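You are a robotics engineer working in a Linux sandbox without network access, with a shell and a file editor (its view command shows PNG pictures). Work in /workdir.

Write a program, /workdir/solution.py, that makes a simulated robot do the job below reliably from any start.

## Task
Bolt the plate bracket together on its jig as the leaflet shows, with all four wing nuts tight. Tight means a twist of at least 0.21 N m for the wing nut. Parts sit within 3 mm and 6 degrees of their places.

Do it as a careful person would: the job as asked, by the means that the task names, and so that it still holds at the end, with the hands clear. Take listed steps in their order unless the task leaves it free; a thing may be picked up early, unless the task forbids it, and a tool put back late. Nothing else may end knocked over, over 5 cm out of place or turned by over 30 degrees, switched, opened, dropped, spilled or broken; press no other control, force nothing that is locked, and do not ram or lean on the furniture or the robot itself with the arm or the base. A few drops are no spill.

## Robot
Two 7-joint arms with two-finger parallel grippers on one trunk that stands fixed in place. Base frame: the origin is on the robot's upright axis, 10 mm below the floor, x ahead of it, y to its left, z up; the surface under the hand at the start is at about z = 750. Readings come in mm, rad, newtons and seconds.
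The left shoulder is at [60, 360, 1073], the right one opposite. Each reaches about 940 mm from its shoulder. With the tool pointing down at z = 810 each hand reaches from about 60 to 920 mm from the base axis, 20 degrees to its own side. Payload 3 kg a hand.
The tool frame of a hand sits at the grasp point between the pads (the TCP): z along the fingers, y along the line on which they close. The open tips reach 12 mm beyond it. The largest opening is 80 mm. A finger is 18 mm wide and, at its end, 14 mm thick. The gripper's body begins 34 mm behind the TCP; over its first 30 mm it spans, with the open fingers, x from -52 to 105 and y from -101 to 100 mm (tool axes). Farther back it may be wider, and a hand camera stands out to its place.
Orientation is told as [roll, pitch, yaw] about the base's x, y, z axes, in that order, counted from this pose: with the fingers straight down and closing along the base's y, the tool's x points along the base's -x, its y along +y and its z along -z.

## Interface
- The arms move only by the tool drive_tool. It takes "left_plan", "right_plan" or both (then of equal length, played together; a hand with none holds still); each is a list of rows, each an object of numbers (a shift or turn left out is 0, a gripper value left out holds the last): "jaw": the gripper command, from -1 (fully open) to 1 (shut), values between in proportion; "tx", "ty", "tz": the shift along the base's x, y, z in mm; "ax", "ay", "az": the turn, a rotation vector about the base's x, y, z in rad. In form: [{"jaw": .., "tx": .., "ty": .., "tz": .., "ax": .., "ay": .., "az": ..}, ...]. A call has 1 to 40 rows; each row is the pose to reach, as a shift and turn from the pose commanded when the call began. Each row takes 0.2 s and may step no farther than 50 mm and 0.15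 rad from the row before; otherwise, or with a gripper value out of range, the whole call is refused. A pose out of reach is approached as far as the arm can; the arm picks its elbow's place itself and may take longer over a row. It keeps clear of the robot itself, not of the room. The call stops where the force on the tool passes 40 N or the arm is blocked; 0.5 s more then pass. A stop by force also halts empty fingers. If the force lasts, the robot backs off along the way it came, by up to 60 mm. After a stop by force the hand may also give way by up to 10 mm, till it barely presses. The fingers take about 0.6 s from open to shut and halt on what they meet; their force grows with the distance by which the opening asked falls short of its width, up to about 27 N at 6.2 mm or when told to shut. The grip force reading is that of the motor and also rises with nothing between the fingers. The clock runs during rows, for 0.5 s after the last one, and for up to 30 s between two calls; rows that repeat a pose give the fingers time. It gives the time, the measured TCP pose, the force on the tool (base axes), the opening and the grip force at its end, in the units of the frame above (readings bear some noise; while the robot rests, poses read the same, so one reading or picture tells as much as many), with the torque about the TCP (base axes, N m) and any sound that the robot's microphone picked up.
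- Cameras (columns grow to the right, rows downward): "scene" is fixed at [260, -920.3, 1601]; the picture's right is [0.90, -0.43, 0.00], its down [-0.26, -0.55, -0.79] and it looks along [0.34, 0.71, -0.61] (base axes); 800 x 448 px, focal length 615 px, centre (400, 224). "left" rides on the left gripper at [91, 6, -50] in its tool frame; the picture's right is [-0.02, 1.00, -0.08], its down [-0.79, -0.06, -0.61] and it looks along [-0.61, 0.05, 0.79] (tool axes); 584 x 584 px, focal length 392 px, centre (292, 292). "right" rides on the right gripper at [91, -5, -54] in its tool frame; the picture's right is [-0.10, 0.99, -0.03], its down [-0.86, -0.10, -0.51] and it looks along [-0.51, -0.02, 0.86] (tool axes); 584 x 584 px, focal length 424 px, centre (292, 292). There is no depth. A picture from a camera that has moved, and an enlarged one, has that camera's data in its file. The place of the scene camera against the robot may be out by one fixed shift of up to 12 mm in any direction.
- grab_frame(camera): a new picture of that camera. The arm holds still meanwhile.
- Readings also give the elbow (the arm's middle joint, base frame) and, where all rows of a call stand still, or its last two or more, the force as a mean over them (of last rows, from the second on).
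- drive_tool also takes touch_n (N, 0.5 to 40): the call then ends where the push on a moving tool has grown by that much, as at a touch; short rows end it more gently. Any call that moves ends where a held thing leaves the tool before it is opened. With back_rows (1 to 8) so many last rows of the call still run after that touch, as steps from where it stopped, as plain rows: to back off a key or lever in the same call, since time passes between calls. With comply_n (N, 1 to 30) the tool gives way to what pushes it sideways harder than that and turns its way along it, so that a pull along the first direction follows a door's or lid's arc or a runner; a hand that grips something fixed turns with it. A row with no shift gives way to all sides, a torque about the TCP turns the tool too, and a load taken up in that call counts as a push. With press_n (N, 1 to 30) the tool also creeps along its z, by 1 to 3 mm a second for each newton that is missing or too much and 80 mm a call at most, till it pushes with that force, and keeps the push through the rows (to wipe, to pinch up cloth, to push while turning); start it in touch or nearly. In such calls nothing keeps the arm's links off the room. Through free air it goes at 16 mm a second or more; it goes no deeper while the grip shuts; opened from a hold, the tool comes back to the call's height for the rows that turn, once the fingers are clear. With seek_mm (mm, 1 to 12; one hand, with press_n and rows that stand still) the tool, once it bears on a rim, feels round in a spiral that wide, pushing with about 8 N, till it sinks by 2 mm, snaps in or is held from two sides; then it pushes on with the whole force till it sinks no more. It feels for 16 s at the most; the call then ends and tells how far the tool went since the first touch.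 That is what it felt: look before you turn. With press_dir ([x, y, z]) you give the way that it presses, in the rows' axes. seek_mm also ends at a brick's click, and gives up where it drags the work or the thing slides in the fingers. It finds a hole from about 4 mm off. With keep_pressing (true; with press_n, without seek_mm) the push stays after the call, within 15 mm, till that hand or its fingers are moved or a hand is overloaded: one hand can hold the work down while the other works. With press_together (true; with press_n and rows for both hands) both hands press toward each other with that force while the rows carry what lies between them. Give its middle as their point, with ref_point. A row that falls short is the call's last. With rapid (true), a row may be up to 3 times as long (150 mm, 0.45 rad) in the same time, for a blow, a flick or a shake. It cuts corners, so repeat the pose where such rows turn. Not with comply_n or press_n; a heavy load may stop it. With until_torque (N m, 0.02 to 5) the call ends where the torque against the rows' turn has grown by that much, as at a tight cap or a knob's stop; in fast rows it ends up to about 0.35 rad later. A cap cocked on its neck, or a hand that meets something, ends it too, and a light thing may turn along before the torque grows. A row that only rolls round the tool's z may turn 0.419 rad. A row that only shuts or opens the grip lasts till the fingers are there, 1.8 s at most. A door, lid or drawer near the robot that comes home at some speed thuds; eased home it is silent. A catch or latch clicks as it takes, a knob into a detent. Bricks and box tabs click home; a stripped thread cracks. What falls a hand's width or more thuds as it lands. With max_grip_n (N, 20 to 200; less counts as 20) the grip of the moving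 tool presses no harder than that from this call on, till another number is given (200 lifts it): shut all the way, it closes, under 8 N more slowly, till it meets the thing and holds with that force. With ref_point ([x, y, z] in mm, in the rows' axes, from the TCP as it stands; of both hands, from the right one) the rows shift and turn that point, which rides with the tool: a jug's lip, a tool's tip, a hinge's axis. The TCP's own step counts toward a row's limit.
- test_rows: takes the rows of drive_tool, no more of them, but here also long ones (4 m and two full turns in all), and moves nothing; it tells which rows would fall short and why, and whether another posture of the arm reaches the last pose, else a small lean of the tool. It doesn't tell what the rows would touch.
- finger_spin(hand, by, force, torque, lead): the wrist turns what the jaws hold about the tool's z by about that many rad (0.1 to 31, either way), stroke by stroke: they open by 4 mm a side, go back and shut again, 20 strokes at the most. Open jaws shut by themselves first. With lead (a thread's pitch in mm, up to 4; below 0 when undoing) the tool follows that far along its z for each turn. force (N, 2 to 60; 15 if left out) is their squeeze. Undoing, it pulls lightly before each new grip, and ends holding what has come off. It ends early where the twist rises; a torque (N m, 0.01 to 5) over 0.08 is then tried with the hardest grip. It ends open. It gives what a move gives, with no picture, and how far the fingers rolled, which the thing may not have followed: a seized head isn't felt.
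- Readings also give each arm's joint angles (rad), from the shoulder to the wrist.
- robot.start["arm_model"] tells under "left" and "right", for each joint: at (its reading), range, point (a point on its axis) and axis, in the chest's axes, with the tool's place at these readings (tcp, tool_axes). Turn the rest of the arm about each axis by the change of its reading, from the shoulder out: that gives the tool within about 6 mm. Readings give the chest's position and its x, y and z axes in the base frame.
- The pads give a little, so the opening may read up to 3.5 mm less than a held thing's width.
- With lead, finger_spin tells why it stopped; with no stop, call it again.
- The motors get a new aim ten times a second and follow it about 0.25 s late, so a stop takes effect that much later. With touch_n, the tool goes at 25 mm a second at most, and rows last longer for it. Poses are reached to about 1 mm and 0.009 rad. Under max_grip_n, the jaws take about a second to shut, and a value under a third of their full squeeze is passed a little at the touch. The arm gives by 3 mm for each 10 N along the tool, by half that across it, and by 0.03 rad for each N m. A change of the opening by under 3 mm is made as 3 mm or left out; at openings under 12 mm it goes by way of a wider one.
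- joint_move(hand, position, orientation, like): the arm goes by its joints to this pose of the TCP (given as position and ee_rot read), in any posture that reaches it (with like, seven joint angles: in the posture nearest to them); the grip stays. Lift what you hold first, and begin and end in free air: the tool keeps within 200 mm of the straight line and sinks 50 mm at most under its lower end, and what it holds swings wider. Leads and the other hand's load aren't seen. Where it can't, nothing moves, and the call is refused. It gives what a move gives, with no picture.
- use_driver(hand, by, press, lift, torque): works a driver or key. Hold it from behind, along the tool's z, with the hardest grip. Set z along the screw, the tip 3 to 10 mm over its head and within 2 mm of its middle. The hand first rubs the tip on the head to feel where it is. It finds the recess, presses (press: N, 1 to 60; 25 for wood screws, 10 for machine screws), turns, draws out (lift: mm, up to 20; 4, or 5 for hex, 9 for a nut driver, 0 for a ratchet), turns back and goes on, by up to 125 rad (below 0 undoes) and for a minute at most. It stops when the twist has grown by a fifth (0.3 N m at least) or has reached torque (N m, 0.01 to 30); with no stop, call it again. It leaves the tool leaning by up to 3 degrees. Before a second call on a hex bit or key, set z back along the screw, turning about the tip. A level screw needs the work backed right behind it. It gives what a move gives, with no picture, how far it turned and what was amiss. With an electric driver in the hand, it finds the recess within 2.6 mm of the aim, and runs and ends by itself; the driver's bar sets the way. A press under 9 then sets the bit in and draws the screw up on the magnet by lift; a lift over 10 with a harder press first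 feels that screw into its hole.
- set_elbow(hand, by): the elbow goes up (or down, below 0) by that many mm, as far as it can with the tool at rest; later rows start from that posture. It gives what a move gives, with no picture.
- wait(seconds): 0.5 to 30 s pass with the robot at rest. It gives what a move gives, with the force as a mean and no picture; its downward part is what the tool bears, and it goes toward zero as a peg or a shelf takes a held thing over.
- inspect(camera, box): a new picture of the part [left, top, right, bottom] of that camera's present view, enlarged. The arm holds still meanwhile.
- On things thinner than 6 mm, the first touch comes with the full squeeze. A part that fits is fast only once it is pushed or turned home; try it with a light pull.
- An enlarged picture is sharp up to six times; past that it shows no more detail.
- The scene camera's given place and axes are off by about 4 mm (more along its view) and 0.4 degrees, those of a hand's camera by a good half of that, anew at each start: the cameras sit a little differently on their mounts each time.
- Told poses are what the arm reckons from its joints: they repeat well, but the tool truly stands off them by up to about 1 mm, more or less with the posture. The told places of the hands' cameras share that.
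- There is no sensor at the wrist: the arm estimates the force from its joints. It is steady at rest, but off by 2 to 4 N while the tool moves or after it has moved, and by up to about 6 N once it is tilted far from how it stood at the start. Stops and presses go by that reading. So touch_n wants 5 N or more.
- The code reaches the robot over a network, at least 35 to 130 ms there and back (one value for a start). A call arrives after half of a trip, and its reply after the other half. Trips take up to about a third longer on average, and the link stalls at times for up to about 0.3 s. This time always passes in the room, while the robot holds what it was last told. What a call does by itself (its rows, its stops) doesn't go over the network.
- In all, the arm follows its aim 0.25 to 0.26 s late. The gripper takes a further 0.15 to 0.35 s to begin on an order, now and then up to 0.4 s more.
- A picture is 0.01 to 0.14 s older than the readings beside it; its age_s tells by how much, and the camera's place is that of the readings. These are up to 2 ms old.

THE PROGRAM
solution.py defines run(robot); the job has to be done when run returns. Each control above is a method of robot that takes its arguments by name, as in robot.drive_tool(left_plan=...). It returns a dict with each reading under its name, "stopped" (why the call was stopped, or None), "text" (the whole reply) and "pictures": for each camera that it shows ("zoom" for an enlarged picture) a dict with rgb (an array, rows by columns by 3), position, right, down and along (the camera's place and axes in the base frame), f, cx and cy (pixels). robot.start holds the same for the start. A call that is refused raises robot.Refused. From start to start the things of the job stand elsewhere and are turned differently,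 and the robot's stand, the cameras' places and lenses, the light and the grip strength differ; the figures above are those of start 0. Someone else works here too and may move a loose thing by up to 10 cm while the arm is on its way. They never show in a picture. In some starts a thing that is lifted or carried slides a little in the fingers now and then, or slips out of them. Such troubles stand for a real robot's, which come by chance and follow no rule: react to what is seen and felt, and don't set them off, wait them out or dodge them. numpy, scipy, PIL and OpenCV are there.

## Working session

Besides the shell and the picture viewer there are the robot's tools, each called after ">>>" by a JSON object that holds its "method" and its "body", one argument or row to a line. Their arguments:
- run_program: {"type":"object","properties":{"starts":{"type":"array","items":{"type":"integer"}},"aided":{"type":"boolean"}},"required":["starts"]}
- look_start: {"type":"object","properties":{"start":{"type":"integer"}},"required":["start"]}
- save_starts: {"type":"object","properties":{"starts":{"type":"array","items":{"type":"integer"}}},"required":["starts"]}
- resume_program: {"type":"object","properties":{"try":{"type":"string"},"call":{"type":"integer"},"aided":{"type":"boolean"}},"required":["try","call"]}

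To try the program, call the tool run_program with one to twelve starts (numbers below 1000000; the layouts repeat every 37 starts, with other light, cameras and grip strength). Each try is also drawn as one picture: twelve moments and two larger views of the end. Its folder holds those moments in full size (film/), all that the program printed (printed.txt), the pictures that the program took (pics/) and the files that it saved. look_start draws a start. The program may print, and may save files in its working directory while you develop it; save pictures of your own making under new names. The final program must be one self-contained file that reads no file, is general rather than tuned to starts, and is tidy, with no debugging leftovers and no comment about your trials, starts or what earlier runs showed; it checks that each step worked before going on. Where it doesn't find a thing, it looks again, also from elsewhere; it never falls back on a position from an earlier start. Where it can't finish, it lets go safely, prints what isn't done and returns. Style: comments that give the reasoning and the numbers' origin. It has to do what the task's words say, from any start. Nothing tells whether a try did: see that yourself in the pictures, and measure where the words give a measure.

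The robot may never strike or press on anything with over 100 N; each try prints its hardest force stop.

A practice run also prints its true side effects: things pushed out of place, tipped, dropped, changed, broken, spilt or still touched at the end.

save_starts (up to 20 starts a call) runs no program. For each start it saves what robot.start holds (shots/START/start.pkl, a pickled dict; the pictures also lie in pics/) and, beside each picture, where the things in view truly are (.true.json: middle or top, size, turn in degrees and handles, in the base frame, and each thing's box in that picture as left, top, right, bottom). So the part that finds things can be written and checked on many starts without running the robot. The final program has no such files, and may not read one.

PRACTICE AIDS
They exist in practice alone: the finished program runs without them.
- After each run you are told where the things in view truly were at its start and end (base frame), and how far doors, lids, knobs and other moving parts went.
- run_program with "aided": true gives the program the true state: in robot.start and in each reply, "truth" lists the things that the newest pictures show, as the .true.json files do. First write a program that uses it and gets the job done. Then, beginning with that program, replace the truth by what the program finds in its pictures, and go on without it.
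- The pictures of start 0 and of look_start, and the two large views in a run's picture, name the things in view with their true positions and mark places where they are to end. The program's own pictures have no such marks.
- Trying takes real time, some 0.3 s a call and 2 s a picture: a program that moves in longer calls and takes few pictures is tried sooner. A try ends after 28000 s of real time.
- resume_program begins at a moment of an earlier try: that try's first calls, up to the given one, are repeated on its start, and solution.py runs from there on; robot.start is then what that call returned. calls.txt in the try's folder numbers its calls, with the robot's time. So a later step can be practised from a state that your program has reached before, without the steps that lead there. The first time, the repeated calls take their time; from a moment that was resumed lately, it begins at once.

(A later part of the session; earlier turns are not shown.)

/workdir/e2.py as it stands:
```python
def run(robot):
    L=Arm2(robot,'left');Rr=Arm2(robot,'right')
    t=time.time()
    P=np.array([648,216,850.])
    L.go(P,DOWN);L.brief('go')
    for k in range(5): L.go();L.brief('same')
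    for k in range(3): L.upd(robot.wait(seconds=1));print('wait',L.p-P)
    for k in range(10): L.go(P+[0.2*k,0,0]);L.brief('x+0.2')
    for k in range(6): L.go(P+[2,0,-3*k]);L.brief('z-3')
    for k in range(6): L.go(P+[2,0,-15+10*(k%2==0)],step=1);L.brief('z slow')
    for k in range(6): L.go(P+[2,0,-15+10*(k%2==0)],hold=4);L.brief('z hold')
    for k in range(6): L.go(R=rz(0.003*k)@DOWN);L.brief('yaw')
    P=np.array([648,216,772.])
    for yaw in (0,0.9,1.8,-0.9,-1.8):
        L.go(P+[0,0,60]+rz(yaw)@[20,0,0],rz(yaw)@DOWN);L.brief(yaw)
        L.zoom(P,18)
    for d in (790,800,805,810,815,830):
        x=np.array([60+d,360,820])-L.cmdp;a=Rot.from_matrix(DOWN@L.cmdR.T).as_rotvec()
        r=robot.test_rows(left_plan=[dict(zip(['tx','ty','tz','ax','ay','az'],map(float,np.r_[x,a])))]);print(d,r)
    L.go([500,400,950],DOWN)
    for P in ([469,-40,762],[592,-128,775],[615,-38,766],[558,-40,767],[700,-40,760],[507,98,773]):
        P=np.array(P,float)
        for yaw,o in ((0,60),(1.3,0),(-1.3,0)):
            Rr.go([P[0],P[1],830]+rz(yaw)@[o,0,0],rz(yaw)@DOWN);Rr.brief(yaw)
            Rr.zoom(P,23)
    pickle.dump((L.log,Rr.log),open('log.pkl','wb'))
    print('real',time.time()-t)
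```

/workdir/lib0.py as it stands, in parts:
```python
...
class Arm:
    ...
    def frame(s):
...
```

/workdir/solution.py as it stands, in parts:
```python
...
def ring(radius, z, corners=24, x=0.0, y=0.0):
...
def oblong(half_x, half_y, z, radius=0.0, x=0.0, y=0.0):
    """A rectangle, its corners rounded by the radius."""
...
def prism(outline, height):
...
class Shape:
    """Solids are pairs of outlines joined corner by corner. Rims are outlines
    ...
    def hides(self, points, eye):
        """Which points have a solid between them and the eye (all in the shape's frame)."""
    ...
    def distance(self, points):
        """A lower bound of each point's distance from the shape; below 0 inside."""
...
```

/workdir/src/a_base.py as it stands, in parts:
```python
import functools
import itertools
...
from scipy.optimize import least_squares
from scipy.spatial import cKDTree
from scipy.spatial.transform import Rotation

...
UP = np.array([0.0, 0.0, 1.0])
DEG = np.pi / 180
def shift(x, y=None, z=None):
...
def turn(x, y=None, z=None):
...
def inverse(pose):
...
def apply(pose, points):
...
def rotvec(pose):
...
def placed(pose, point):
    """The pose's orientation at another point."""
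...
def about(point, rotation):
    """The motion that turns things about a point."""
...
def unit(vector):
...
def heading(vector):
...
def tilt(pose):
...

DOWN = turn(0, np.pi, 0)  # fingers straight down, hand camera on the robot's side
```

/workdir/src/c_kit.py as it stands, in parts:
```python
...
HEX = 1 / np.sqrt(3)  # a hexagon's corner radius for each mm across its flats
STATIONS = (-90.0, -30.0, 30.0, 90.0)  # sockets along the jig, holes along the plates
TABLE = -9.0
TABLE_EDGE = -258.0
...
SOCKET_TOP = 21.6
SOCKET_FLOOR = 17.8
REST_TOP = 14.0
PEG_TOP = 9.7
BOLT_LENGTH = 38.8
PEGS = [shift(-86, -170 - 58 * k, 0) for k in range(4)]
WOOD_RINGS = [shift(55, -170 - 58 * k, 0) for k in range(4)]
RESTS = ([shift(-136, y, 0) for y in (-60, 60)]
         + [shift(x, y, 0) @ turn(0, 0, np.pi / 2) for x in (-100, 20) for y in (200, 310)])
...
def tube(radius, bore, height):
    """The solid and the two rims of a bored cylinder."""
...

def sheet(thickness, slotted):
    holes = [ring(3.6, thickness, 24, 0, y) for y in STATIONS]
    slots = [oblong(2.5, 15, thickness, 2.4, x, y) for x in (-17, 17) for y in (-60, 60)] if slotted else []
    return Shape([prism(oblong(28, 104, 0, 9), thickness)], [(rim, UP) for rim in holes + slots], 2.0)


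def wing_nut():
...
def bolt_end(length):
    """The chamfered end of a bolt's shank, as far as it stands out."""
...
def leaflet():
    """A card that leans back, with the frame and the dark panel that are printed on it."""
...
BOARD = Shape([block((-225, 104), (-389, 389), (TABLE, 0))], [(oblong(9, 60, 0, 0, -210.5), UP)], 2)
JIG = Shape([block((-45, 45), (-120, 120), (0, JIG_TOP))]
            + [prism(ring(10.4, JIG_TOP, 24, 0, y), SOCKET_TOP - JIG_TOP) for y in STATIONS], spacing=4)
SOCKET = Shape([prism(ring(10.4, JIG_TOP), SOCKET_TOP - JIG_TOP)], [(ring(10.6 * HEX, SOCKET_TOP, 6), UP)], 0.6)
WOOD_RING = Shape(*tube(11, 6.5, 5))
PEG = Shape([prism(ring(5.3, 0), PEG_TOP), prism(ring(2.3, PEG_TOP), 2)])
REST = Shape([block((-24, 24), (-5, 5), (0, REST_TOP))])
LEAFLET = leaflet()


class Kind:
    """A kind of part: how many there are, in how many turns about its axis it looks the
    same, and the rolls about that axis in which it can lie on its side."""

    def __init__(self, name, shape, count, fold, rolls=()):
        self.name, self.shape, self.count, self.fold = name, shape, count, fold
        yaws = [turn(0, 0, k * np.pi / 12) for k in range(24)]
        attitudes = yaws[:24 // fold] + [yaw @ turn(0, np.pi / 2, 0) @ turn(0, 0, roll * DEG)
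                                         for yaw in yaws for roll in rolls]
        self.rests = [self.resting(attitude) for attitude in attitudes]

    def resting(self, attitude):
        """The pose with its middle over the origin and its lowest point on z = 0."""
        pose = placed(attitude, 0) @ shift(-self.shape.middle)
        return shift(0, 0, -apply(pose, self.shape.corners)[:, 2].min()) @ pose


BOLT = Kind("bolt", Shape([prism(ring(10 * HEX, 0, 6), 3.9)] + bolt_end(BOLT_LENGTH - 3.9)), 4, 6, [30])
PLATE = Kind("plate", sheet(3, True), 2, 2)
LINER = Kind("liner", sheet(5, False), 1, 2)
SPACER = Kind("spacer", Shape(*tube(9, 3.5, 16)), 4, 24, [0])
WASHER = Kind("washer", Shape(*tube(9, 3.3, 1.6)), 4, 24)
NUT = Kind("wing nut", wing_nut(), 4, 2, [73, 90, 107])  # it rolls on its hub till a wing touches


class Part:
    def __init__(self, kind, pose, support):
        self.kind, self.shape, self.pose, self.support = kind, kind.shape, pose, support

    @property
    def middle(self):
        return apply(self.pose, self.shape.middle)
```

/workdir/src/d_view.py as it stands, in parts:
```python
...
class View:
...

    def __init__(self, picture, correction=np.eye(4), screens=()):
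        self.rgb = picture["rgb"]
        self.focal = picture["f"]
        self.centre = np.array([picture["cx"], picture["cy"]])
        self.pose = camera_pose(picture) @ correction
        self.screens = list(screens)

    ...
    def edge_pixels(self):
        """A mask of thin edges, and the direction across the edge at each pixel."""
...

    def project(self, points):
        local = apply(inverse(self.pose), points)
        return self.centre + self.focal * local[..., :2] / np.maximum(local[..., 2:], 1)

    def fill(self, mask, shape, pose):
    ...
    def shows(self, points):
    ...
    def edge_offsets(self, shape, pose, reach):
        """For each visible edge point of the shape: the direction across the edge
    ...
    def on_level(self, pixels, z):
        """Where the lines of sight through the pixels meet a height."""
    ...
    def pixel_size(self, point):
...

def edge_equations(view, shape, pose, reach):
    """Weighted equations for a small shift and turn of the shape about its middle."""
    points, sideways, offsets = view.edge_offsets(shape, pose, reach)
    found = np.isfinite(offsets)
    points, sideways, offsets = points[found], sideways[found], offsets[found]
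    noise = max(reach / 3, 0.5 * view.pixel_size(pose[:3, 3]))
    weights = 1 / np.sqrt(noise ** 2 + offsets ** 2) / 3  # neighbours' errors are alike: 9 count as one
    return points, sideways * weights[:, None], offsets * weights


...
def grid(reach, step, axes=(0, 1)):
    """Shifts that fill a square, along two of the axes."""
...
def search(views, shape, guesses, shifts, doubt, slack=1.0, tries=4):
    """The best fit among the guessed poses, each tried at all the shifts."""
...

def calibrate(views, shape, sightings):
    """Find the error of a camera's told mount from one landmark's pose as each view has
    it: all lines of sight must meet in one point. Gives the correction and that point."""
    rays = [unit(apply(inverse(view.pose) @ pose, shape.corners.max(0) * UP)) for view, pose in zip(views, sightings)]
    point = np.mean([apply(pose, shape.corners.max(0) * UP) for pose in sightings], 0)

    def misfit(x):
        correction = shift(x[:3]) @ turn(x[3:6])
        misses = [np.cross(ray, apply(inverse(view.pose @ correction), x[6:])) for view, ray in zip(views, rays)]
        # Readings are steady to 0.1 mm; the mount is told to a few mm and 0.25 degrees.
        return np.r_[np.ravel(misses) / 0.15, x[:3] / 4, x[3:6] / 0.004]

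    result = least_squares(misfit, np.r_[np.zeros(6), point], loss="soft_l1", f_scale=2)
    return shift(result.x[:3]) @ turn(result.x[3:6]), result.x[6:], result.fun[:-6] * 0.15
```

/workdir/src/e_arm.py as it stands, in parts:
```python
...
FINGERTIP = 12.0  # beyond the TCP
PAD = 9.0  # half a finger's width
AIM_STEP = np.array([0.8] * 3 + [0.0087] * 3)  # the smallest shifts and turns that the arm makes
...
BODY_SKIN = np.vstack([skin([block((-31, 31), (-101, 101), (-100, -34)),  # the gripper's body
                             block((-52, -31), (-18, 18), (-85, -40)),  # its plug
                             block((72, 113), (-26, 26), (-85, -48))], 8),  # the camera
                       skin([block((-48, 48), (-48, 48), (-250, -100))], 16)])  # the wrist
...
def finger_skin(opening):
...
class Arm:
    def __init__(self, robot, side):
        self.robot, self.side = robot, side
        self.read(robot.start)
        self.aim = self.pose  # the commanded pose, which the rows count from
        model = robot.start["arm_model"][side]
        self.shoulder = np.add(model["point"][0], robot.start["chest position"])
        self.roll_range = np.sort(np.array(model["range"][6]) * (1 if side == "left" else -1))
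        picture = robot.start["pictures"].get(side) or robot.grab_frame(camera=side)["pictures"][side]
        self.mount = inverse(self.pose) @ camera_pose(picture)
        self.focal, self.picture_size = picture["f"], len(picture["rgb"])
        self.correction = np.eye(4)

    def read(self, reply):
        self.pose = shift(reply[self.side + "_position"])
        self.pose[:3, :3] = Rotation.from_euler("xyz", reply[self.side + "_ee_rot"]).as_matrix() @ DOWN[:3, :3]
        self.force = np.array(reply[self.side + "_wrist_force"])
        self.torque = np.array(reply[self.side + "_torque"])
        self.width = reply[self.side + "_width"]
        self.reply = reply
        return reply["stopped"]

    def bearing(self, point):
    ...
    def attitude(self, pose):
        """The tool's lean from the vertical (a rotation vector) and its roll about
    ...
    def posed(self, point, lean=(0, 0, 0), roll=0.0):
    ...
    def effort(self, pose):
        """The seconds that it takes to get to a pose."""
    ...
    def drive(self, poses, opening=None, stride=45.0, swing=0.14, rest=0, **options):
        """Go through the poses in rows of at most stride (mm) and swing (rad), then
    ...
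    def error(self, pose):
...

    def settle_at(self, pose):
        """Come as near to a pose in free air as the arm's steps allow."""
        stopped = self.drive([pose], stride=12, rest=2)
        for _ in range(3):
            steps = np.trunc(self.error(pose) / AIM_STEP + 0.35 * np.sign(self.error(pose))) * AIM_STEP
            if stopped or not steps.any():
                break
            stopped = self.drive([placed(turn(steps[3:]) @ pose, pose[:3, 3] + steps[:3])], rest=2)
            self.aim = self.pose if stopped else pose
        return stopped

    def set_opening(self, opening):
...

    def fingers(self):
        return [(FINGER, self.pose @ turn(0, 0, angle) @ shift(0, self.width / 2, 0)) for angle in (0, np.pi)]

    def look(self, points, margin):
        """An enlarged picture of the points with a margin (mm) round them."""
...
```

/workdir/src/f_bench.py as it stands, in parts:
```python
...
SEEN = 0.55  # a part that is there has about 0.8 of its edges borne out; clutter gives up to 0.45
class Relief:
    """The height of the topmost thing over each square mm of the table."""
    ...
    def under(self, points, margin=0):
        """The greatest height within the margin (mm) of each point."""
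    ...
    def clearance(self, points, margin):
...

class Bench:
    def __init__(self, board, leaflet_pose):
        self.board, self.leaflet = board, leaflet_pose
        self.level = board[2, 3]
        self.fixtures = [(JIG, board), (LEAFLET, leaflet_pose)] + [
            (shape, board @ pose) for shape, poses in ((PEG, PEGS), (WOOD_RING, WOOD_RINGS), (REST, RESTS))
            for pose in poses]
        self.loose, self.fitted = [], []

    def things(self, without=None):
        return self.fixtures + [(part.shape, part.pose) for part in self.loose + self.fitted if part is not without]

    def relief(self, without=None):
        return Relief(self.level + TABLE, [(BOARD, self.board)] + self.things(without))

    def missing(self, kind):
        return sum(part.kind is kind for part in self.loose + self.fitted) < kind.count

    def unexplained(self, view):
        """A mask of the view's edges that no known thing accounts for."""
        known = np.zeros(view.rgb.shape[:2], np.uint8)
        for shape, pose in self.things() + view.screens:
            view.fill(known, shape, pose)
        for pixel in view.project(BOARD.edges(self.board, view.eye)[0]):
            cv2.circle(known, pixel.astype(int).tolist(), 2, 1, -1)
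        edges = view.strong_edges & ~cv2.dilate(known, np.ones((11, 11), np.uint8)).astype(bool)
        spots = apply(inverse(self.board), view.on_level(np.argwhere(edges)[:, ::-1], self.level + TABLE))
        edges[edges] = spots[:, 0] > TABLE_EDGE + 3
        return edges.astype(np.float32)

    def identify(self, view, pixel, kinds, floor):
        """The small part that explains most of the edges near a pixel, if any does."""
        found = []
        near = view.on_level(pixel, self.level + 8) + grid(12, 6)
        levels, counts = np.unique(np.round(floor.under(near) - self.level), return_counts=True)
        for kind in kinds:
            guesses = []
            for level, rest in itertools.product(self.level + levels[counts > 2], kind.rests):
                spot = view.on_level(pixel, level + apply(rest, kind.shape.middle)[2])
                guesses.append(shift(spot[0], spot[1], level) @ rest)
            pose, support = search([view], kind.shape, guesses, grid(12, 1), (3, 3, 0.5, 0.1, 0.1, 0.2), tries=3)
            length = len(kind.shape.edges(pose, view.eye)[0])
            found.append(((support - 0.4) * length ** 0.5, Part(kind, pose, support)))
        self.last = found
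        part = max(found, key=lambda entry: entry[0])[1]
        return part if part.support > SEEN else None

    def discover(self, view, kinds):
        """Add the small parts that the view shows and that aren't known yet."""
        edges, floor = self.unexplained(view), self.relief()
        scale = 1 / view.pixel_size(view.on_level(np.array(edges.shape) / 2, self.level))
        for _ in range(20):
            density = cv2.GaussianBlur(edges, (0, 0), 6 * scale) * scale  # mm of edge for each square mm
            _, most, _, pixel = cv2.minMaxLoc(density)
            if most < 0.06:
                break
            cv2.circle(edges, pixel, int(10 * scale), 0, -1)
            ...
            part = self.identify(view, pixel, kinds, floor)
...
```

View /workdir/tmp/m.png

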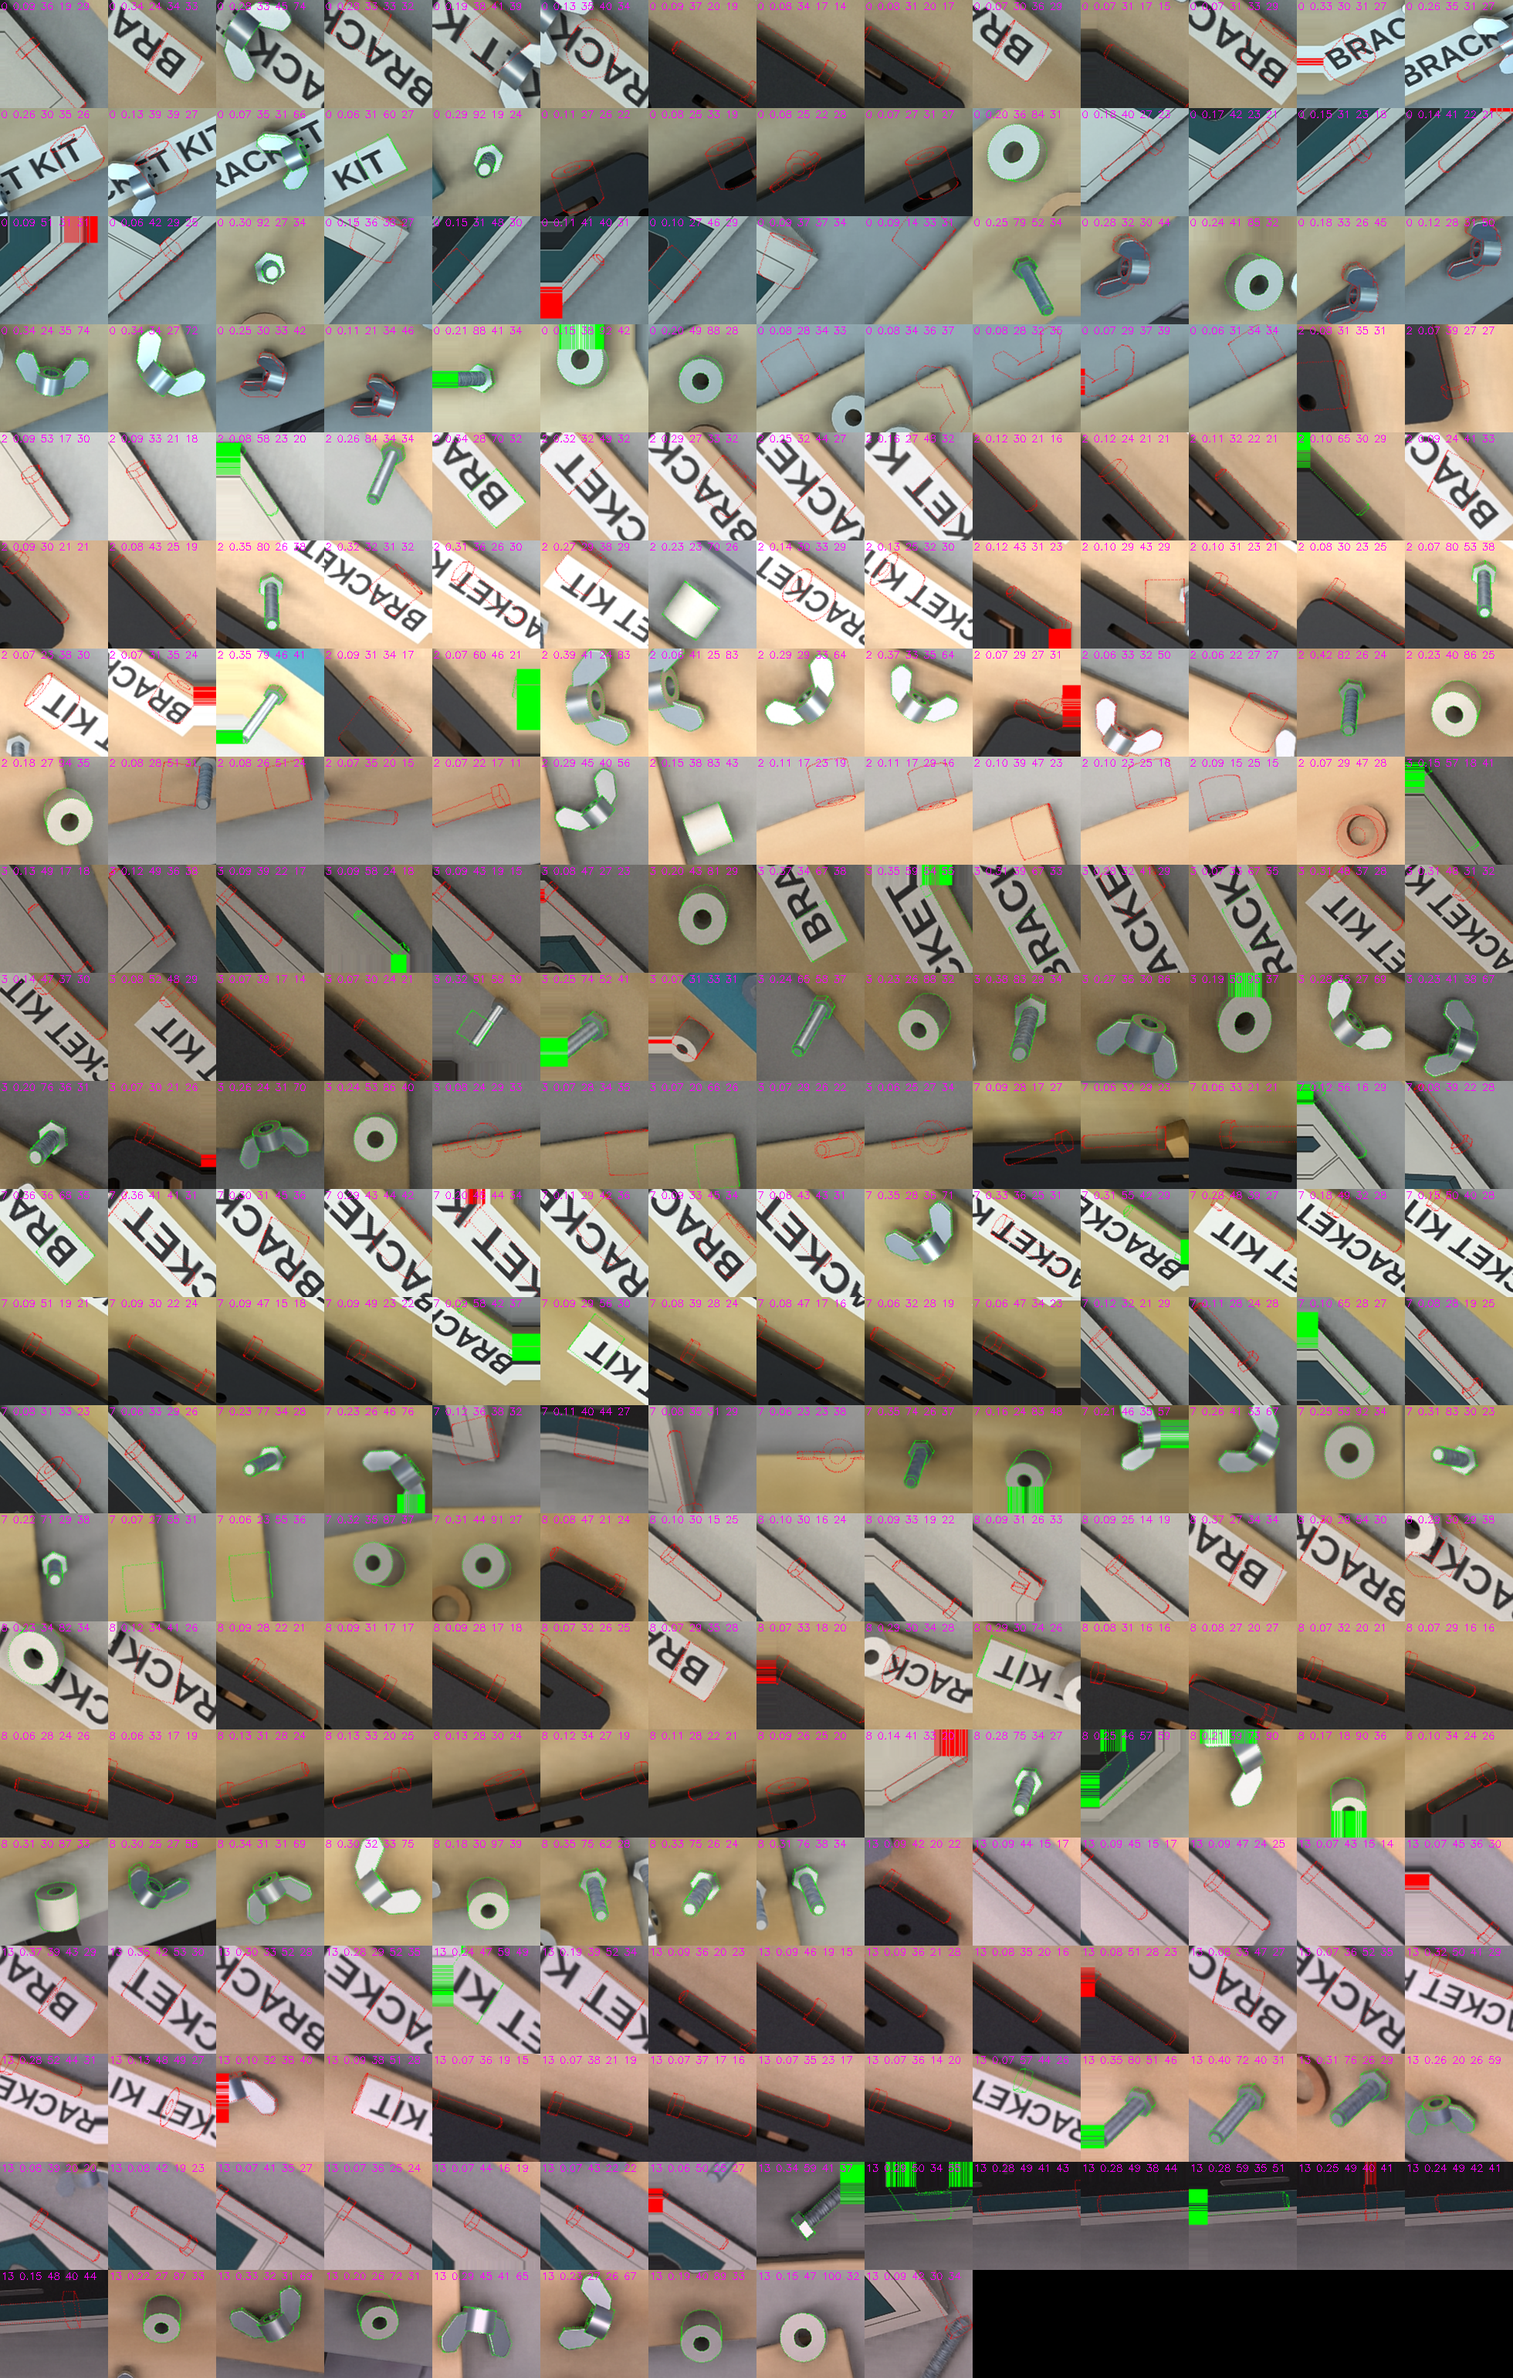

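```bash
cd /workdir && python3 - <<'E'
import re
s=open('src/c_kit.py').read()
i=s.index('class Kind:')
s=s[:i]+'''class Kind:
    """A kind of part: how many there are, in how many turns about its axis it looks the
    same (24 for round), and how it can lie on its side, as (tilt, roll) in degrees."""

    def __init__(self, name, shape, count, fold, lying=()):
        self.name, self.shape, self.count, self.fold = name, shape, count, fold
        self.height = shape.corners[:, 2].max()
        attitudes = YAWS[:24 // fold] + [yaw @ turn(0, lean * DEG, 0) @ turn(0, 0, roll * DEG)
                                         for yaw in YAWS for lean, roll in lying]
        self.rests = [self.resting(attitude) for attitude in attitudes]

    def resting(self, attitude):
        """The pose with its middle over the origin and its lowest point on z = 0."""
        pose = placed(attitude, 0) @ shift(-self.shape.middle)
        return shift(0, 0, -apply(pose, self.shape.corners)[:, 2].min()) @ pose


BOLT = Kind("bolt", Shape([prism(ring(10 * HEX, 0, 6), 3.9)] + bolt_end(BOLT_LENGTH - 3.9)), 4, 6, [(93.4, 30)])
PLATE = Kind("plate", sheet(3, SLOT_RIMS), 2, 2)
LINER = Kind("liner", sheet(5, []), 1, 2)
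SPACER = Kind("spacer", Shape(*tube(9, 3.5, 16)), 4, 24, [(90, 0)])
WASHER = Kind("washer", Shape(*tube(9, 3.3, 1.6)), 4, 24)
NUT = Kind("wing nut", wing_nut(), 4, 2, [(90, 73), (90, 90), (90, 107)])  # it rolls till a wing touches
SHEETS, SMALL_PARTS = (PLATE, LINER), (BOLT, SPACER, WASHER, NUT)


class Part:
    def __init__(self, kind, pose, support):
        self.kind, self.shape, self.pose, self.support = kind, kind.shape, pose, support
        self.staged = False  # set down by the robot where it is easy to take
        self.failed_grips = []

    @property
    def middle(self):
        return apply(self.pose, self.shape.middle)

    @property
    def upright(self):
        return tilt(self.pose) < 25 * DEG or self.kind in (PLATE, LINER, WASHER)


'''
s=s.replace('''def sheet(thickness, slotted):
    holes = [ring(3.6, thickness, 24, 0, y) for y in STATIONS]
    slots = [oblong(2.5, 15, thickness, 2.4, x, y) for x in (-17, 17) for y in (-60, 60)] if slotted else []
''','''def sheet(thickness, slots):
    holes = [ring(3.6, thickness, 24, 0, y) for y in STATIONS]
''')
s=s.replace('''WING = ''','''SLOT_RIMS = [oblong(2.5, 15, 3, 2.4, x, y) for x in (-17, 17) for y in (-60, 60)]
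WING = ''',1)
s=s.replace('''LEAFLET = leaflet()''','''LEAFLET = leaflet()
SLOTS = Shape([prism(rim, 0.01) for rim in SLOT_RIMS], spacing=2)
BOLT_TIP = Shape(bolt_end(6), spacing=0.4)''')
open('src/c_kit.py','w').write(s)
s=open('src/a_base.py').read()
s=s.replace("on the robot's side\n","on the robot's side\nYAWS = [turn(0, 0, k * 15 * DEG) for k in range(24)]\n")
s=s.replace("from scipy.spatial import cKDTree\n","")
s=s.replace("import functools","import collections\nimport functools")
open('src/a_base.py','w').write(s)
s=open('dev.py').read()
open('dev.py','w').write('from scipy.spatial import cKDTree\n'+s)

s=open('src/f_bench.py').read()
i=s.index('class Bench:')
s=s[:i]+'''class Bench:
    def __init__(self, board, leaflet_pose):
        self.board, self.level = board, board[2, 3]
        self.fixtures = [(JIG, board), (LEAFLET, leaflet_pose)] + [
            (shape, board @ pose) for shape, poses in ((PEG, PEGS), (WOOD_RING, WOOD_RINGS), (REST, RESTS))
            for pose in poses]
        self.loose, self.fitted = [], []
        self.bare = self.relief()

    def things(self, without=None):
        return self.fixtures + [(part.shape, part.pose) for part in self.loose + self.fitted if part is not without]

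    def relief(self, without=None):
        return Relief(self.level + TABLE, [(BOARD, self.board)] + self.things(without))

    def missing(self, kinds):
        return [kind for kind in kinds if sum(part.kind is kind for part in self.loose + self.fitted) < kind.count]

    def settle(self, part, pose):
        """Note a part's measured pose: either end up if both are alike, and on what bears it."""
        if part.kind not in (BOLT, NUT) and pose[2, 2] < 0:
            pose = pose @ about(part.shape.middle, turn(np.pi, 0, 0))
        gap = self.bare.clearance(apply(pose, part.shape.points), 0)
        part.pose = shift(0, 0, -gap) @ pose if abs(gap) < 2 else pose

    def add(self, part):
        """Note a newly seen part, unless a known one fills its place."""
        if all(other.shape.distance(apply(inverse(other.pose), [part.middle]))[0] > 3
               for other in self.loose + self.fitted):
            self.settle(part, part.pose)
            self.loose.append(part)

    def clues(self, view):
        """Places where the view has edges of no known thing that run in more than one
        direction (shadows of long things run in one), the most marked first."""
        known = np.zeros(view.rgb.shape[:2], np.uint8)
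        for shape, pose in self.things() + view.screens:
            view.fill(known, shape, pose)
        edges = view.strong_edges & (cv2.dilate(known, np.ones((11, 11), np.uint8)) == 0)
        on_table = apply(inverse(self.board), view.on_level(np.argwhere(edges)[:, ::-1], self.level + TABLE))
        edges[edges] = on_table[:, 0] > TABLE_EDGE + 3
        scale = 1 / view.pixel_size(view.on_level(np.array(edges.shape) / 2, self.level))
        angle = view.edge_pixels[1]
        total, cosine, sine = (cv2.GaussianBlur((edges * weight).astype(np.float32), (0, 0), 7 * scale) * scale
                               for weight in (1, np.cos(2 * angle), np.sin(2 * angle)))
        crossing = total - np.hypot(cosine, sine)  # mm of edge for each square mm; a part has 0.06 or more
        places = []
        while crossing.max() > 0.025:
            pixel = cv2.minMaxLoc(crossing)[3]
            cv2.circle(crossing, pixel, int(17 * scale), 0, -1)
            places.append(view.on_level(pixel, self.level + 8))
        return places

    def identify(self, view, place, kinds):
        """The small part that best explains the edges at a place, if any does."""
        heights = self.relief().under(place + grid(15, 5))
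        levels, counts = np.unique(np.round(heights - self.level), return_counts=True)
        pixel, found = view.project(place), []
        for kind in kinds:
            guesses = []
            for level, rest in itertools.product(self.level + levels[np.argsort(-counts)[:2]], kind.rests):
                spot = view.on_level(pixel, level + apply(rest, kind.shape.middle)[2])
                guesses.append(shift(spot[0], spot[1], level) @ rest)
            pose, support = search([view], kind.shape, guesses, grid(13, 1), (3, 3, 1, 0.1, 0.1, 0.2))
            if len(levels) > 1 and support > 0.33:
                pose, support = tumble([view], kind.shape, pose, (3, 3, 1, 0.2, 0.2, 0.2))
            # The label is as wide as a spacer, but a spacer has no print on it.
            if support > SEEN and not (kind is SPACER and view.stray_share(kind.shape, pose) > 0.3):
                found.append(Part(kind, pose, support))
        return max(found, default=None,  # a washer's edges are a part of a spacer's: weigh by their length
                   key=lambda part: (part.support - 0.4) * len(part.shape.edges(part.pose, view.eye)[0]) ** 0.5)

    def identify_sheet(self, view, place):
        """The best plate or liner within 200 mm of a place that isn't known yet, if any."""
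        shifts = grid(200, 4)
        for other in self.loose + self.fitted:
            if other.kind in SHEETS:
                shifts = shifts[other.shape.distance(apply(inverse(other.pose), place + shifts) * (1, 1, 0)) > 20]
        guesses = [shift(place[0], place[1], self.level + REST_TOP) @ turn(0, 0, yaw * DEG)
                   for yaw in range(0, 180, 3)]
        doubt = (5, 5, 2, 0.03, 0.03, 0.1)
        pose, _ = search([view], PLATE.shape, guesses, shifts, doubt, 2.5)
        kind = PLATE if fit([view], SLOTS, pose, (1, 1, 1, 0.01, 0.01, 0.01))[1] > 0.4 else LINER
        part = Part(kind, *fit([view], kind.shape, shift(0, 0, PLATE.height - kind.height) @ pose, doubt))
        return part if part.support > SEEN else None


'''
open('src/f_bench.py','w').write(s)

s=open('src/d_view.py').read()
s=s.replace('''

def edge_equations(''','''
    def stray_share(self, shape, pose):
        """The share of the picture's edges within the shape's outline that aren't the shape's."""
        inside = np.zeros(self.rgb.shape[:2], np.uint8)
        self.fill(inside, shape, pose)
        stray = inside.copy()
        for pixel in self.project(shape.edges(pose, self.eye)[0]):
            cv2.circle(stray, pixel.astype(int).tolist(), int(1 + 1 / self.pixel_size(pose[:3, 3])), 0, -1)
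        edges = self.strong_edges
        return stray[edges].sum() / max(1, cv2.dilate(inside, np.ones((5, 5), np.uint8))[edges].sum())


def edge_equations(''')
s=s.replace('''def calibrate(views''','''def tumble(views, shape, pose, doubt):
    """Fit a part that may lean on something: try attitudes round the best one so far."""
    best = fit(views, shape, pose, doubt)
    while best[1] < 0.7:
        middle = apply(best[0], shape.middle)
        guesses = [about(middle, turn(angles)) @ best[0]
                   for angles in itertools.product(np.linspace(-0.6, 0.6, 5), repeat=3)]
        other = search(views, shape, guesses, grid(4, 1), doubt)
        if other[1] < best[1] + 0.03:
            break
        best = other
    return best


def calibrate(views''')
open('src/d_view.py','w').write(s)

s=open('src/e_arm.py').read()
s=s.replace('''        self.correction = np.eye(4)

''','''        self.correction = np.eye(4)  # of the camera's told mount
        self.stations = {}  # the sockets' poses as this arm's joints reckon them
        self.load = self.hold = None  # the part in the hand, and its pose in the tool's frame

''',1)
s=s.replace('''    def fingers(self):''','''    def outline(self):
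        """Points of the hand and its load, in the tool's frame."""
        load = [apply(self.hold, self.load.shape.corners)] if self.load else []
        return np.vstack([BODY_SKIN, finger_skin(round(self.width)), *load])

    def fingers(self):''')
open('src/e_arm.py','w').write(s)
E
cat > src/g_plan.py <<'E'
# ---------------------------------------------------------------------------
# Choosing how to take a part and where to put it. Costs are 0 for what is
# easy and grow by about 1 with each thing that is close to failing.
# ---------------------------------------------------------------------------

FIT, STAND, SHIFT = "fit", "stand up", "shift"
PLAY = 4.0  # between each open finger and the part
Pinch = collections.namedtuple("Pinch", "ends bite leans uses")
Grip = collections.namedtuple("Grip", "cost arm tool width opening uses")
Move = collections.namedtuple("Move", "cost part grip use")


def pinches(part):
    """The ways to take a part: the two points that the pads meet, how far past them the
    fingertips should reach, the leans (degrees) about that line, and what it is good for."""
    kind, pose = part.kind, part.pose
    wide = (0, 6, -6, 13, -13, 22, -22, 32, -32)

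    def across(z, width, direction):
        return apply(pose, (0, 0, z)) + np.outer((-0.5, 0.5), width * direction)

    if kind in SHEETS:
        return [Pinch(across(kind.height / 2, 56, pose[:3, 0]) + along * pose[:3, 1],
                      7 if kind is PLATE else 4, wide[:5], uses)
                for along, uses in ((0, (FIT, SHIFT)), (25, (SHIFT,)), (-25, (SHIFT,)))]
    if kind is NUT:
        tips = across(11.8, 32.2, pose[:3, 0])
        if part.upright:
            return [Pinch(tips, 7, (0,), (FIT, SHIFT)), Pinch(tips, 7, wide[1:], (SHIFT,)),
                    Pinch(across(5, 13, pose[:3, 1]), 4, wide, (SHIFT,))]
        return [Pinch(tips, 14, (0, -5), (STAND,)), Pinch(across(8.2, 16.5, pose[:3, 2]), 6, wide, (SHIFT,))]
    if part.upright:
        z, width, bite = {BOLT: (32, 6, 7), SPACER: (10, 18, 6), WASHER: (0.8, 18, 3)}[kind]
        return [Pinch(across(z, width, yaw[:3, 0]), bite, wide, (FIT, SHIFT)) for yaw in YAWS[:12]]
    side = unit(np.cross(pose[:3, 2], UP))
    if kind is BOLT:
        return [Pinch(across(28, 6, side), 6, (-24, -28, -32), (STAND,))] + [
            Pinch(across(z, 6, side), 5, wide, (SHIFT,)) for z in (18, 30)]
    return [Pinch(across(8, 18, side), 7, wide, (STAND, SHIFT)), Pinch(across(8, 16, pose[:3, 2]), 5, wide, (SHIFT,))]


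def crowding(relief, tool, fingers):
    """The cost of how near the hand comes to other things."""
    gap = relief.clearance(apply(tool, BODY_SKIN), 6)
    if gap < 2:
        return np.inf
    return np.interp(gap, (2, 10), (1, 0)) + 0.4 * sum(relief.clearance(fingers, margin) < -1 for margin in (3, 6))


def within_reach(arm, tool):
    """The cost of a pose and the pose, leaned outward by the few degrees that the pads
    forgive if the arm can't take it otherwise."""
    for lean in range(8):
        axis = np.cross(unit((tool[:3, 3] - arm.shoulder) * (1, 1, 0)), UP)
        pose = about(tool[:3, 3], turn(axis * lean * DEG)) @ tool if lean else tool
        strain = arm.strain(pose)
        if np.isfinite(strain) or not 760 < np.linalg.norm((tool[:3, 3] - arm.shoulder)[:2]) < 960:
            break
    return strain + 0.5 * lean, pose


def grips(part, arms, relief):
    """The grips in which the arms can take a part, the best first."""
    found = []
    for pinch, flip, play in itertools.product(pinches(part), (1, -1), (PLAY, PLAY / 2)):
        line = flip * (pinch.ends[1] - pinch.ends[0])
        width = np.linalg.norm(line[:2])
        if abs(line[2]) > 0.7 * width:  # steeper than friction holds
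            continue
        opening = max(14, round(width + 2 * play))  # smaller openings can't be set directly
        sweep = np.vstack([finger_skin(round(width)), finger_skin(opening)])
        for lean in pinch.leans:
            # On a leaning pad the low corner reaches deepest; what is stood up sticks out foot first.
            aside = 4 if lean < -15 else -4 if lean > 15 or pinch.uses == (STAND,) else 0
            tool = (shift(pinch.ends.mean(0)) @ turn(0, 0, heading(line) - np.pi / 2) @ turn(0, lean * DEG, 0)
                    @ DOWN @ shift(0 if part.upright else -aside, 0, pinch.bite - FINGERTIP))
            # The fingertips may just touch what the part lies on.
            tool[2, 3] += max(0, -0.8 - relief.clearance(apply(tool, sweep), round(play / 2)))
            ends = apply(inverse(tool), pinch.ends)
            bite = min(FINGERTIP - ends[:, 2].max(), PAD - np.abs(ends[:, 0]).max())
            if bite < 0.7:
                continue
            cost = (crowding(relief, tool, apply(tool, sweep)) + np.interp(bite, (0.7, 3), (1.5, 0))
                    + (PLAY - play) / 2 + (abs(lean) / 20 if part.upright or STAND not in pinch.uses else 0)
                    + sum(np.linalg.norm(tool - failed) < 3 and tool[:3, 0] @ failed[:3, 0] > 0.9
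                          for failed in part.failed_grips))
            for arm in arms:
                strain, pose = within_reach(arm, tool)
                if np.isfinite(cost + strain):
                    found.append(Grip(cost + strain, arm, pose, width, opening, pinch.uses))
    return sorted(found, key=lambda grip: grip.cost)


class Planner:
    """Plans for one part, whose seat is a pose in the board's frame."""

    def __init__(self, bench, arms, part, seat):
        self.bench, self.arms, self.part, self.seat = bench, arms, part, seat
        self.relief = bench.relief(without=part)

    @functools.cached_property
    def spots(self):
        """Free places to set the part down, with costs, for an arm that can then fit it."""
        board, kind = self.bench.board, self.part.kind
        goal = apply(board, self.seat[:3, 3])
        fitter = min(self.arms, key=lambda arm: np.linalg.norm(goal - arm.shoulder))
        if kind is WASHER:  # on a rest its rim stands free for the fingers
            points, radii = [apply(board @ rest, (x, 0, REST_TOP)) for rest in RESTS for x in (-10, 10)], (12, 30)
        elif kind in SHEETS:
            points, radii = apply(board, grid(380, 20) * (1, 1, 0)), (20, 100)
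        else:
            points, radii = apply(board, grid(380, 20)), (22, 44)
        free = self.relief.heights < points[0][2] + 0.5
        if kind is not WASHER:
            free &= self.relief.heights > self.bench.level - 0.5
        room = cv2.distanceTransform(free.astype(np.uint8), cv2.DIST_L2, 3)
        spots = []
        for point in points:
            radius = room[tuple((point[:2] - Relief.CORNER).astype(int))]
            cost = np.interp(radius, radii, (2, 0), left=np.inf) + within_reach(fitter, fitter.posed(point))[0]
            if np.isfinite(cost):
                spots.append((cost + np.linalg.norm(point - (goal + self.part.middle) / 2) / 500, point))
        return sorted(spots, key=lambda spot: spot[0])

    def fittings(self, hold):
        """Poses of the tool that bring the part onto its seat."""
        yaws = YAWS if self.part.kind is NUT else YAWS[::24 // self.part.kind.fold]
        return [(0, self.bench.board @ self.seat @ yaw @ inverse(hold)) for yaw in yaws]

    def set_downs(self, arm, tool, hold, use):
        """Poses of the tool that set the part down: level as it was taken, or tipped about
        the fingers' line toward upright. The hand's body stops that tipping near 55 degrees;
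        the part falls the rest of the way by itself, if it is well short of the angle at
        which it would topple back: 47 degrees for a nut or spacer, 18 for a bolt."""
        kind = self.part.kind
        tips = [(0, np.eye(4))]
        if use == STAND:
            axis = (tool @ hold)[:3, 2] * np.sign(hold[0, 2])
            whole = np.arctan2(np.cross(axis, UP) @ tool[:3, 1], axis[2])
            most = (9 if kind is BOLT else 38) * DEG
            tips = [(3 * share ** 3, turn(tool[:3, 1] * (whole - share * most))) for share in np.linspace(0.4, 1, 7)]
        options = []
        for extra, tip in tips:
            for yaw in YAWS[::2]:
                pose = kind.resting(yaw @ tip @ tool @ hold)
                # Lying with its foot away from the robot, a part is easiest to stand up.
                askew = 0 if use == STAND or self.part.upright else 1 + pose[0, 2]
                options.append((extra + askew, pose @ inverse(hold)))
        spots = [(cost, point) for cost, point in self.spots if np.linalg.norm((point - arm.shoulder)[:2]) < 810][:60]
        return ((cost + extra, shift(point + 0.5 * UP) @ pose) for (cost, point), (extra, pose)
                in sorted(itertools.product(spots, options), key=lambda pair: pair[0][0] + pair[1][0]))

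    def release(self, grip, hold, use, bound=np.inf):
        """The cost and the tool's pose of the best place to let go, if it costs less than the bound."""
        if use == STAND and self.part.kind is not SPACER and hold[0, 2] < 0:
            return np.inf, None  # that would tip the camera into the board
        sweep = np.vstack([finger_skin(round(grip.width)), finger_skin(round(grip.width + 2 * PLAY))])
        best = np.inf, None
        for cost, tool in self.fittings(hold) if use == FIT else self.set_downs(grip.arm, grip.tool, hold, use):
            if cost > min(bound, best[0]) - 0.1:
                break
            strain, tool = within_reach(grip.arm, tool) if use == FIT else (grip.arm.strain(tool), tool)
            if cost + strain >= min(bound, best[0]):
                continue
            fall = max(0, 0.5 - self.relief.clearance(apply(tool, sweep), 1))
            if fall > 5:
                continue
            tool = shift(0, 0, fall) @ tool
            swing = abs(grip.arm.attitude(tool)[1] - grip.arm.attitude(grip.tool)[1])
            cost += strain + fall / 5 + swing / 20 + crowding(self.relief, tool, apply(tool, sweep))
            if cost < min(bound, best[0]):
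                best = cost, tool
        return best

    def move(self, arms):
        """The best next move with the part: the one that gets on with the job, unless
        setting it down at a better place first makes that much easier."""
        part, best = self.part, Move(np.inf, self.part, None, None)
        options = grips(part, arms, self.relief)
        for use, detour in ((FIT if part.upright else STAND, 0), (SHIFT, 20 if part.staged else 3)):
            for grip in options:
                if use in grip.uses and detour + grip.cost < best.cost - 0.3:
                    hold = inverse(grip.tool) @ part.pose
                    cost = detour + grip.cost + self.release(grip, hold, use, best.cost - detour - grip.cost)[0]
                    if cost < best.cost:
                        best = Move(cost, part, grip, use)
        return best


E
cat > src/h_look.py <<'E'
# ---------------------------------------------------------------------------
# Moving about and looking. One arm works while the other waits aside.
# ---------------------------------------------------------------------------

CRUISE = 70.0  # over the board: just above the finished bracket, so that nothing can fall far


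class Setback(Exception):
    """A step went wrong; it may work after another look."""


class Lookout:
    def __init__(self, robot):
        self.arms = [Arm(robot, "left"), Arm(robot, "right")]
        self.out = set(self.arms)  # the arms that aren't parked
        self.rounds = 0
        # Until the jig is found, only the table's height is known (the task gives it to 10 mm).
        self.bench = Bench(shift(700, 0, 765), shift(1000, 0, 765))

    def aloft(self, arm, pose):
        """The pose, raised till the hand and its load clear all parts and the leaflet."""
        points = apply(pose, arm.outline())
        lift = max(0, self.bench.level + CRUISE - points[:, 2].min(), 5 - self.bench.bare.clearance(points, 10))
        return shift(0, 0, lift) @ pose

    def travel(self, arm, goal, opening=None):
        """Go to above a pose, turning the way that keeps the wrist within its range."""
        for other in self.out - {arm}:
            self.park(other)
        self.out.add(arm)
        self.cruise(arm, goal, opening)

    def cruise(self, arm, goal, opening=None):
        start, end = (np.r_[self.aloft(arm, pose)[:3, 3], np.append(*arm.attitude(pose))] for pose in (arm.aim, goal))
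        way = end - start
        swing = np.linalg.norm(way[3:] + (0, 0, 0, arm.bearing(end[:3]) - arm.bearing(start[:3])))
        path = [self.aloft(arm, arm.posed(step[:3], step[3:6], step[6]))
                for step in np.linspace(start, end, int(2 + max(np.linalg.norm(way[:3]) / 40, swing / 0.125)))]
        stopped = arm.drive(path, opening, rest=2)
        if stopped:
            raise Setback(f"the {arm.side} arm was stopped on its way: {stopped}")
        if np.abs(arm.error(path[-1]) / AIM_STEP).max() > 6:
            arm.aim = arm.pose
            raise Setback(f"the {arm.side} arm fell short of a pose")

    def park(self, arm):
        x, y, _ = arm.shoulder
        self.cruise(arm, arm.posed(np.array([x + 380, 1.6 * y, self.bench.level + 220])))
        self.out.discard(arm)

    def viewpoints(self, arm, point, depth, leans=(0, 15, 30), angles=(15, 30, 42)):
        """Poses of the tool, with costs, whose camera sees a point that lies the depth
        beyond the TCP. The tool leans outward; the angles are those of the line of sight."""
        eye, found = arm.mount[:3, 3], []
        for lean, roll, angle in itertools.product(leans, YAWS[::2], angles):
            pose = (shift(point) @ turn(0, 0, arm.bearing(point)) @ turn(0, -lean * DEG, 0) @ roll @ DOWN
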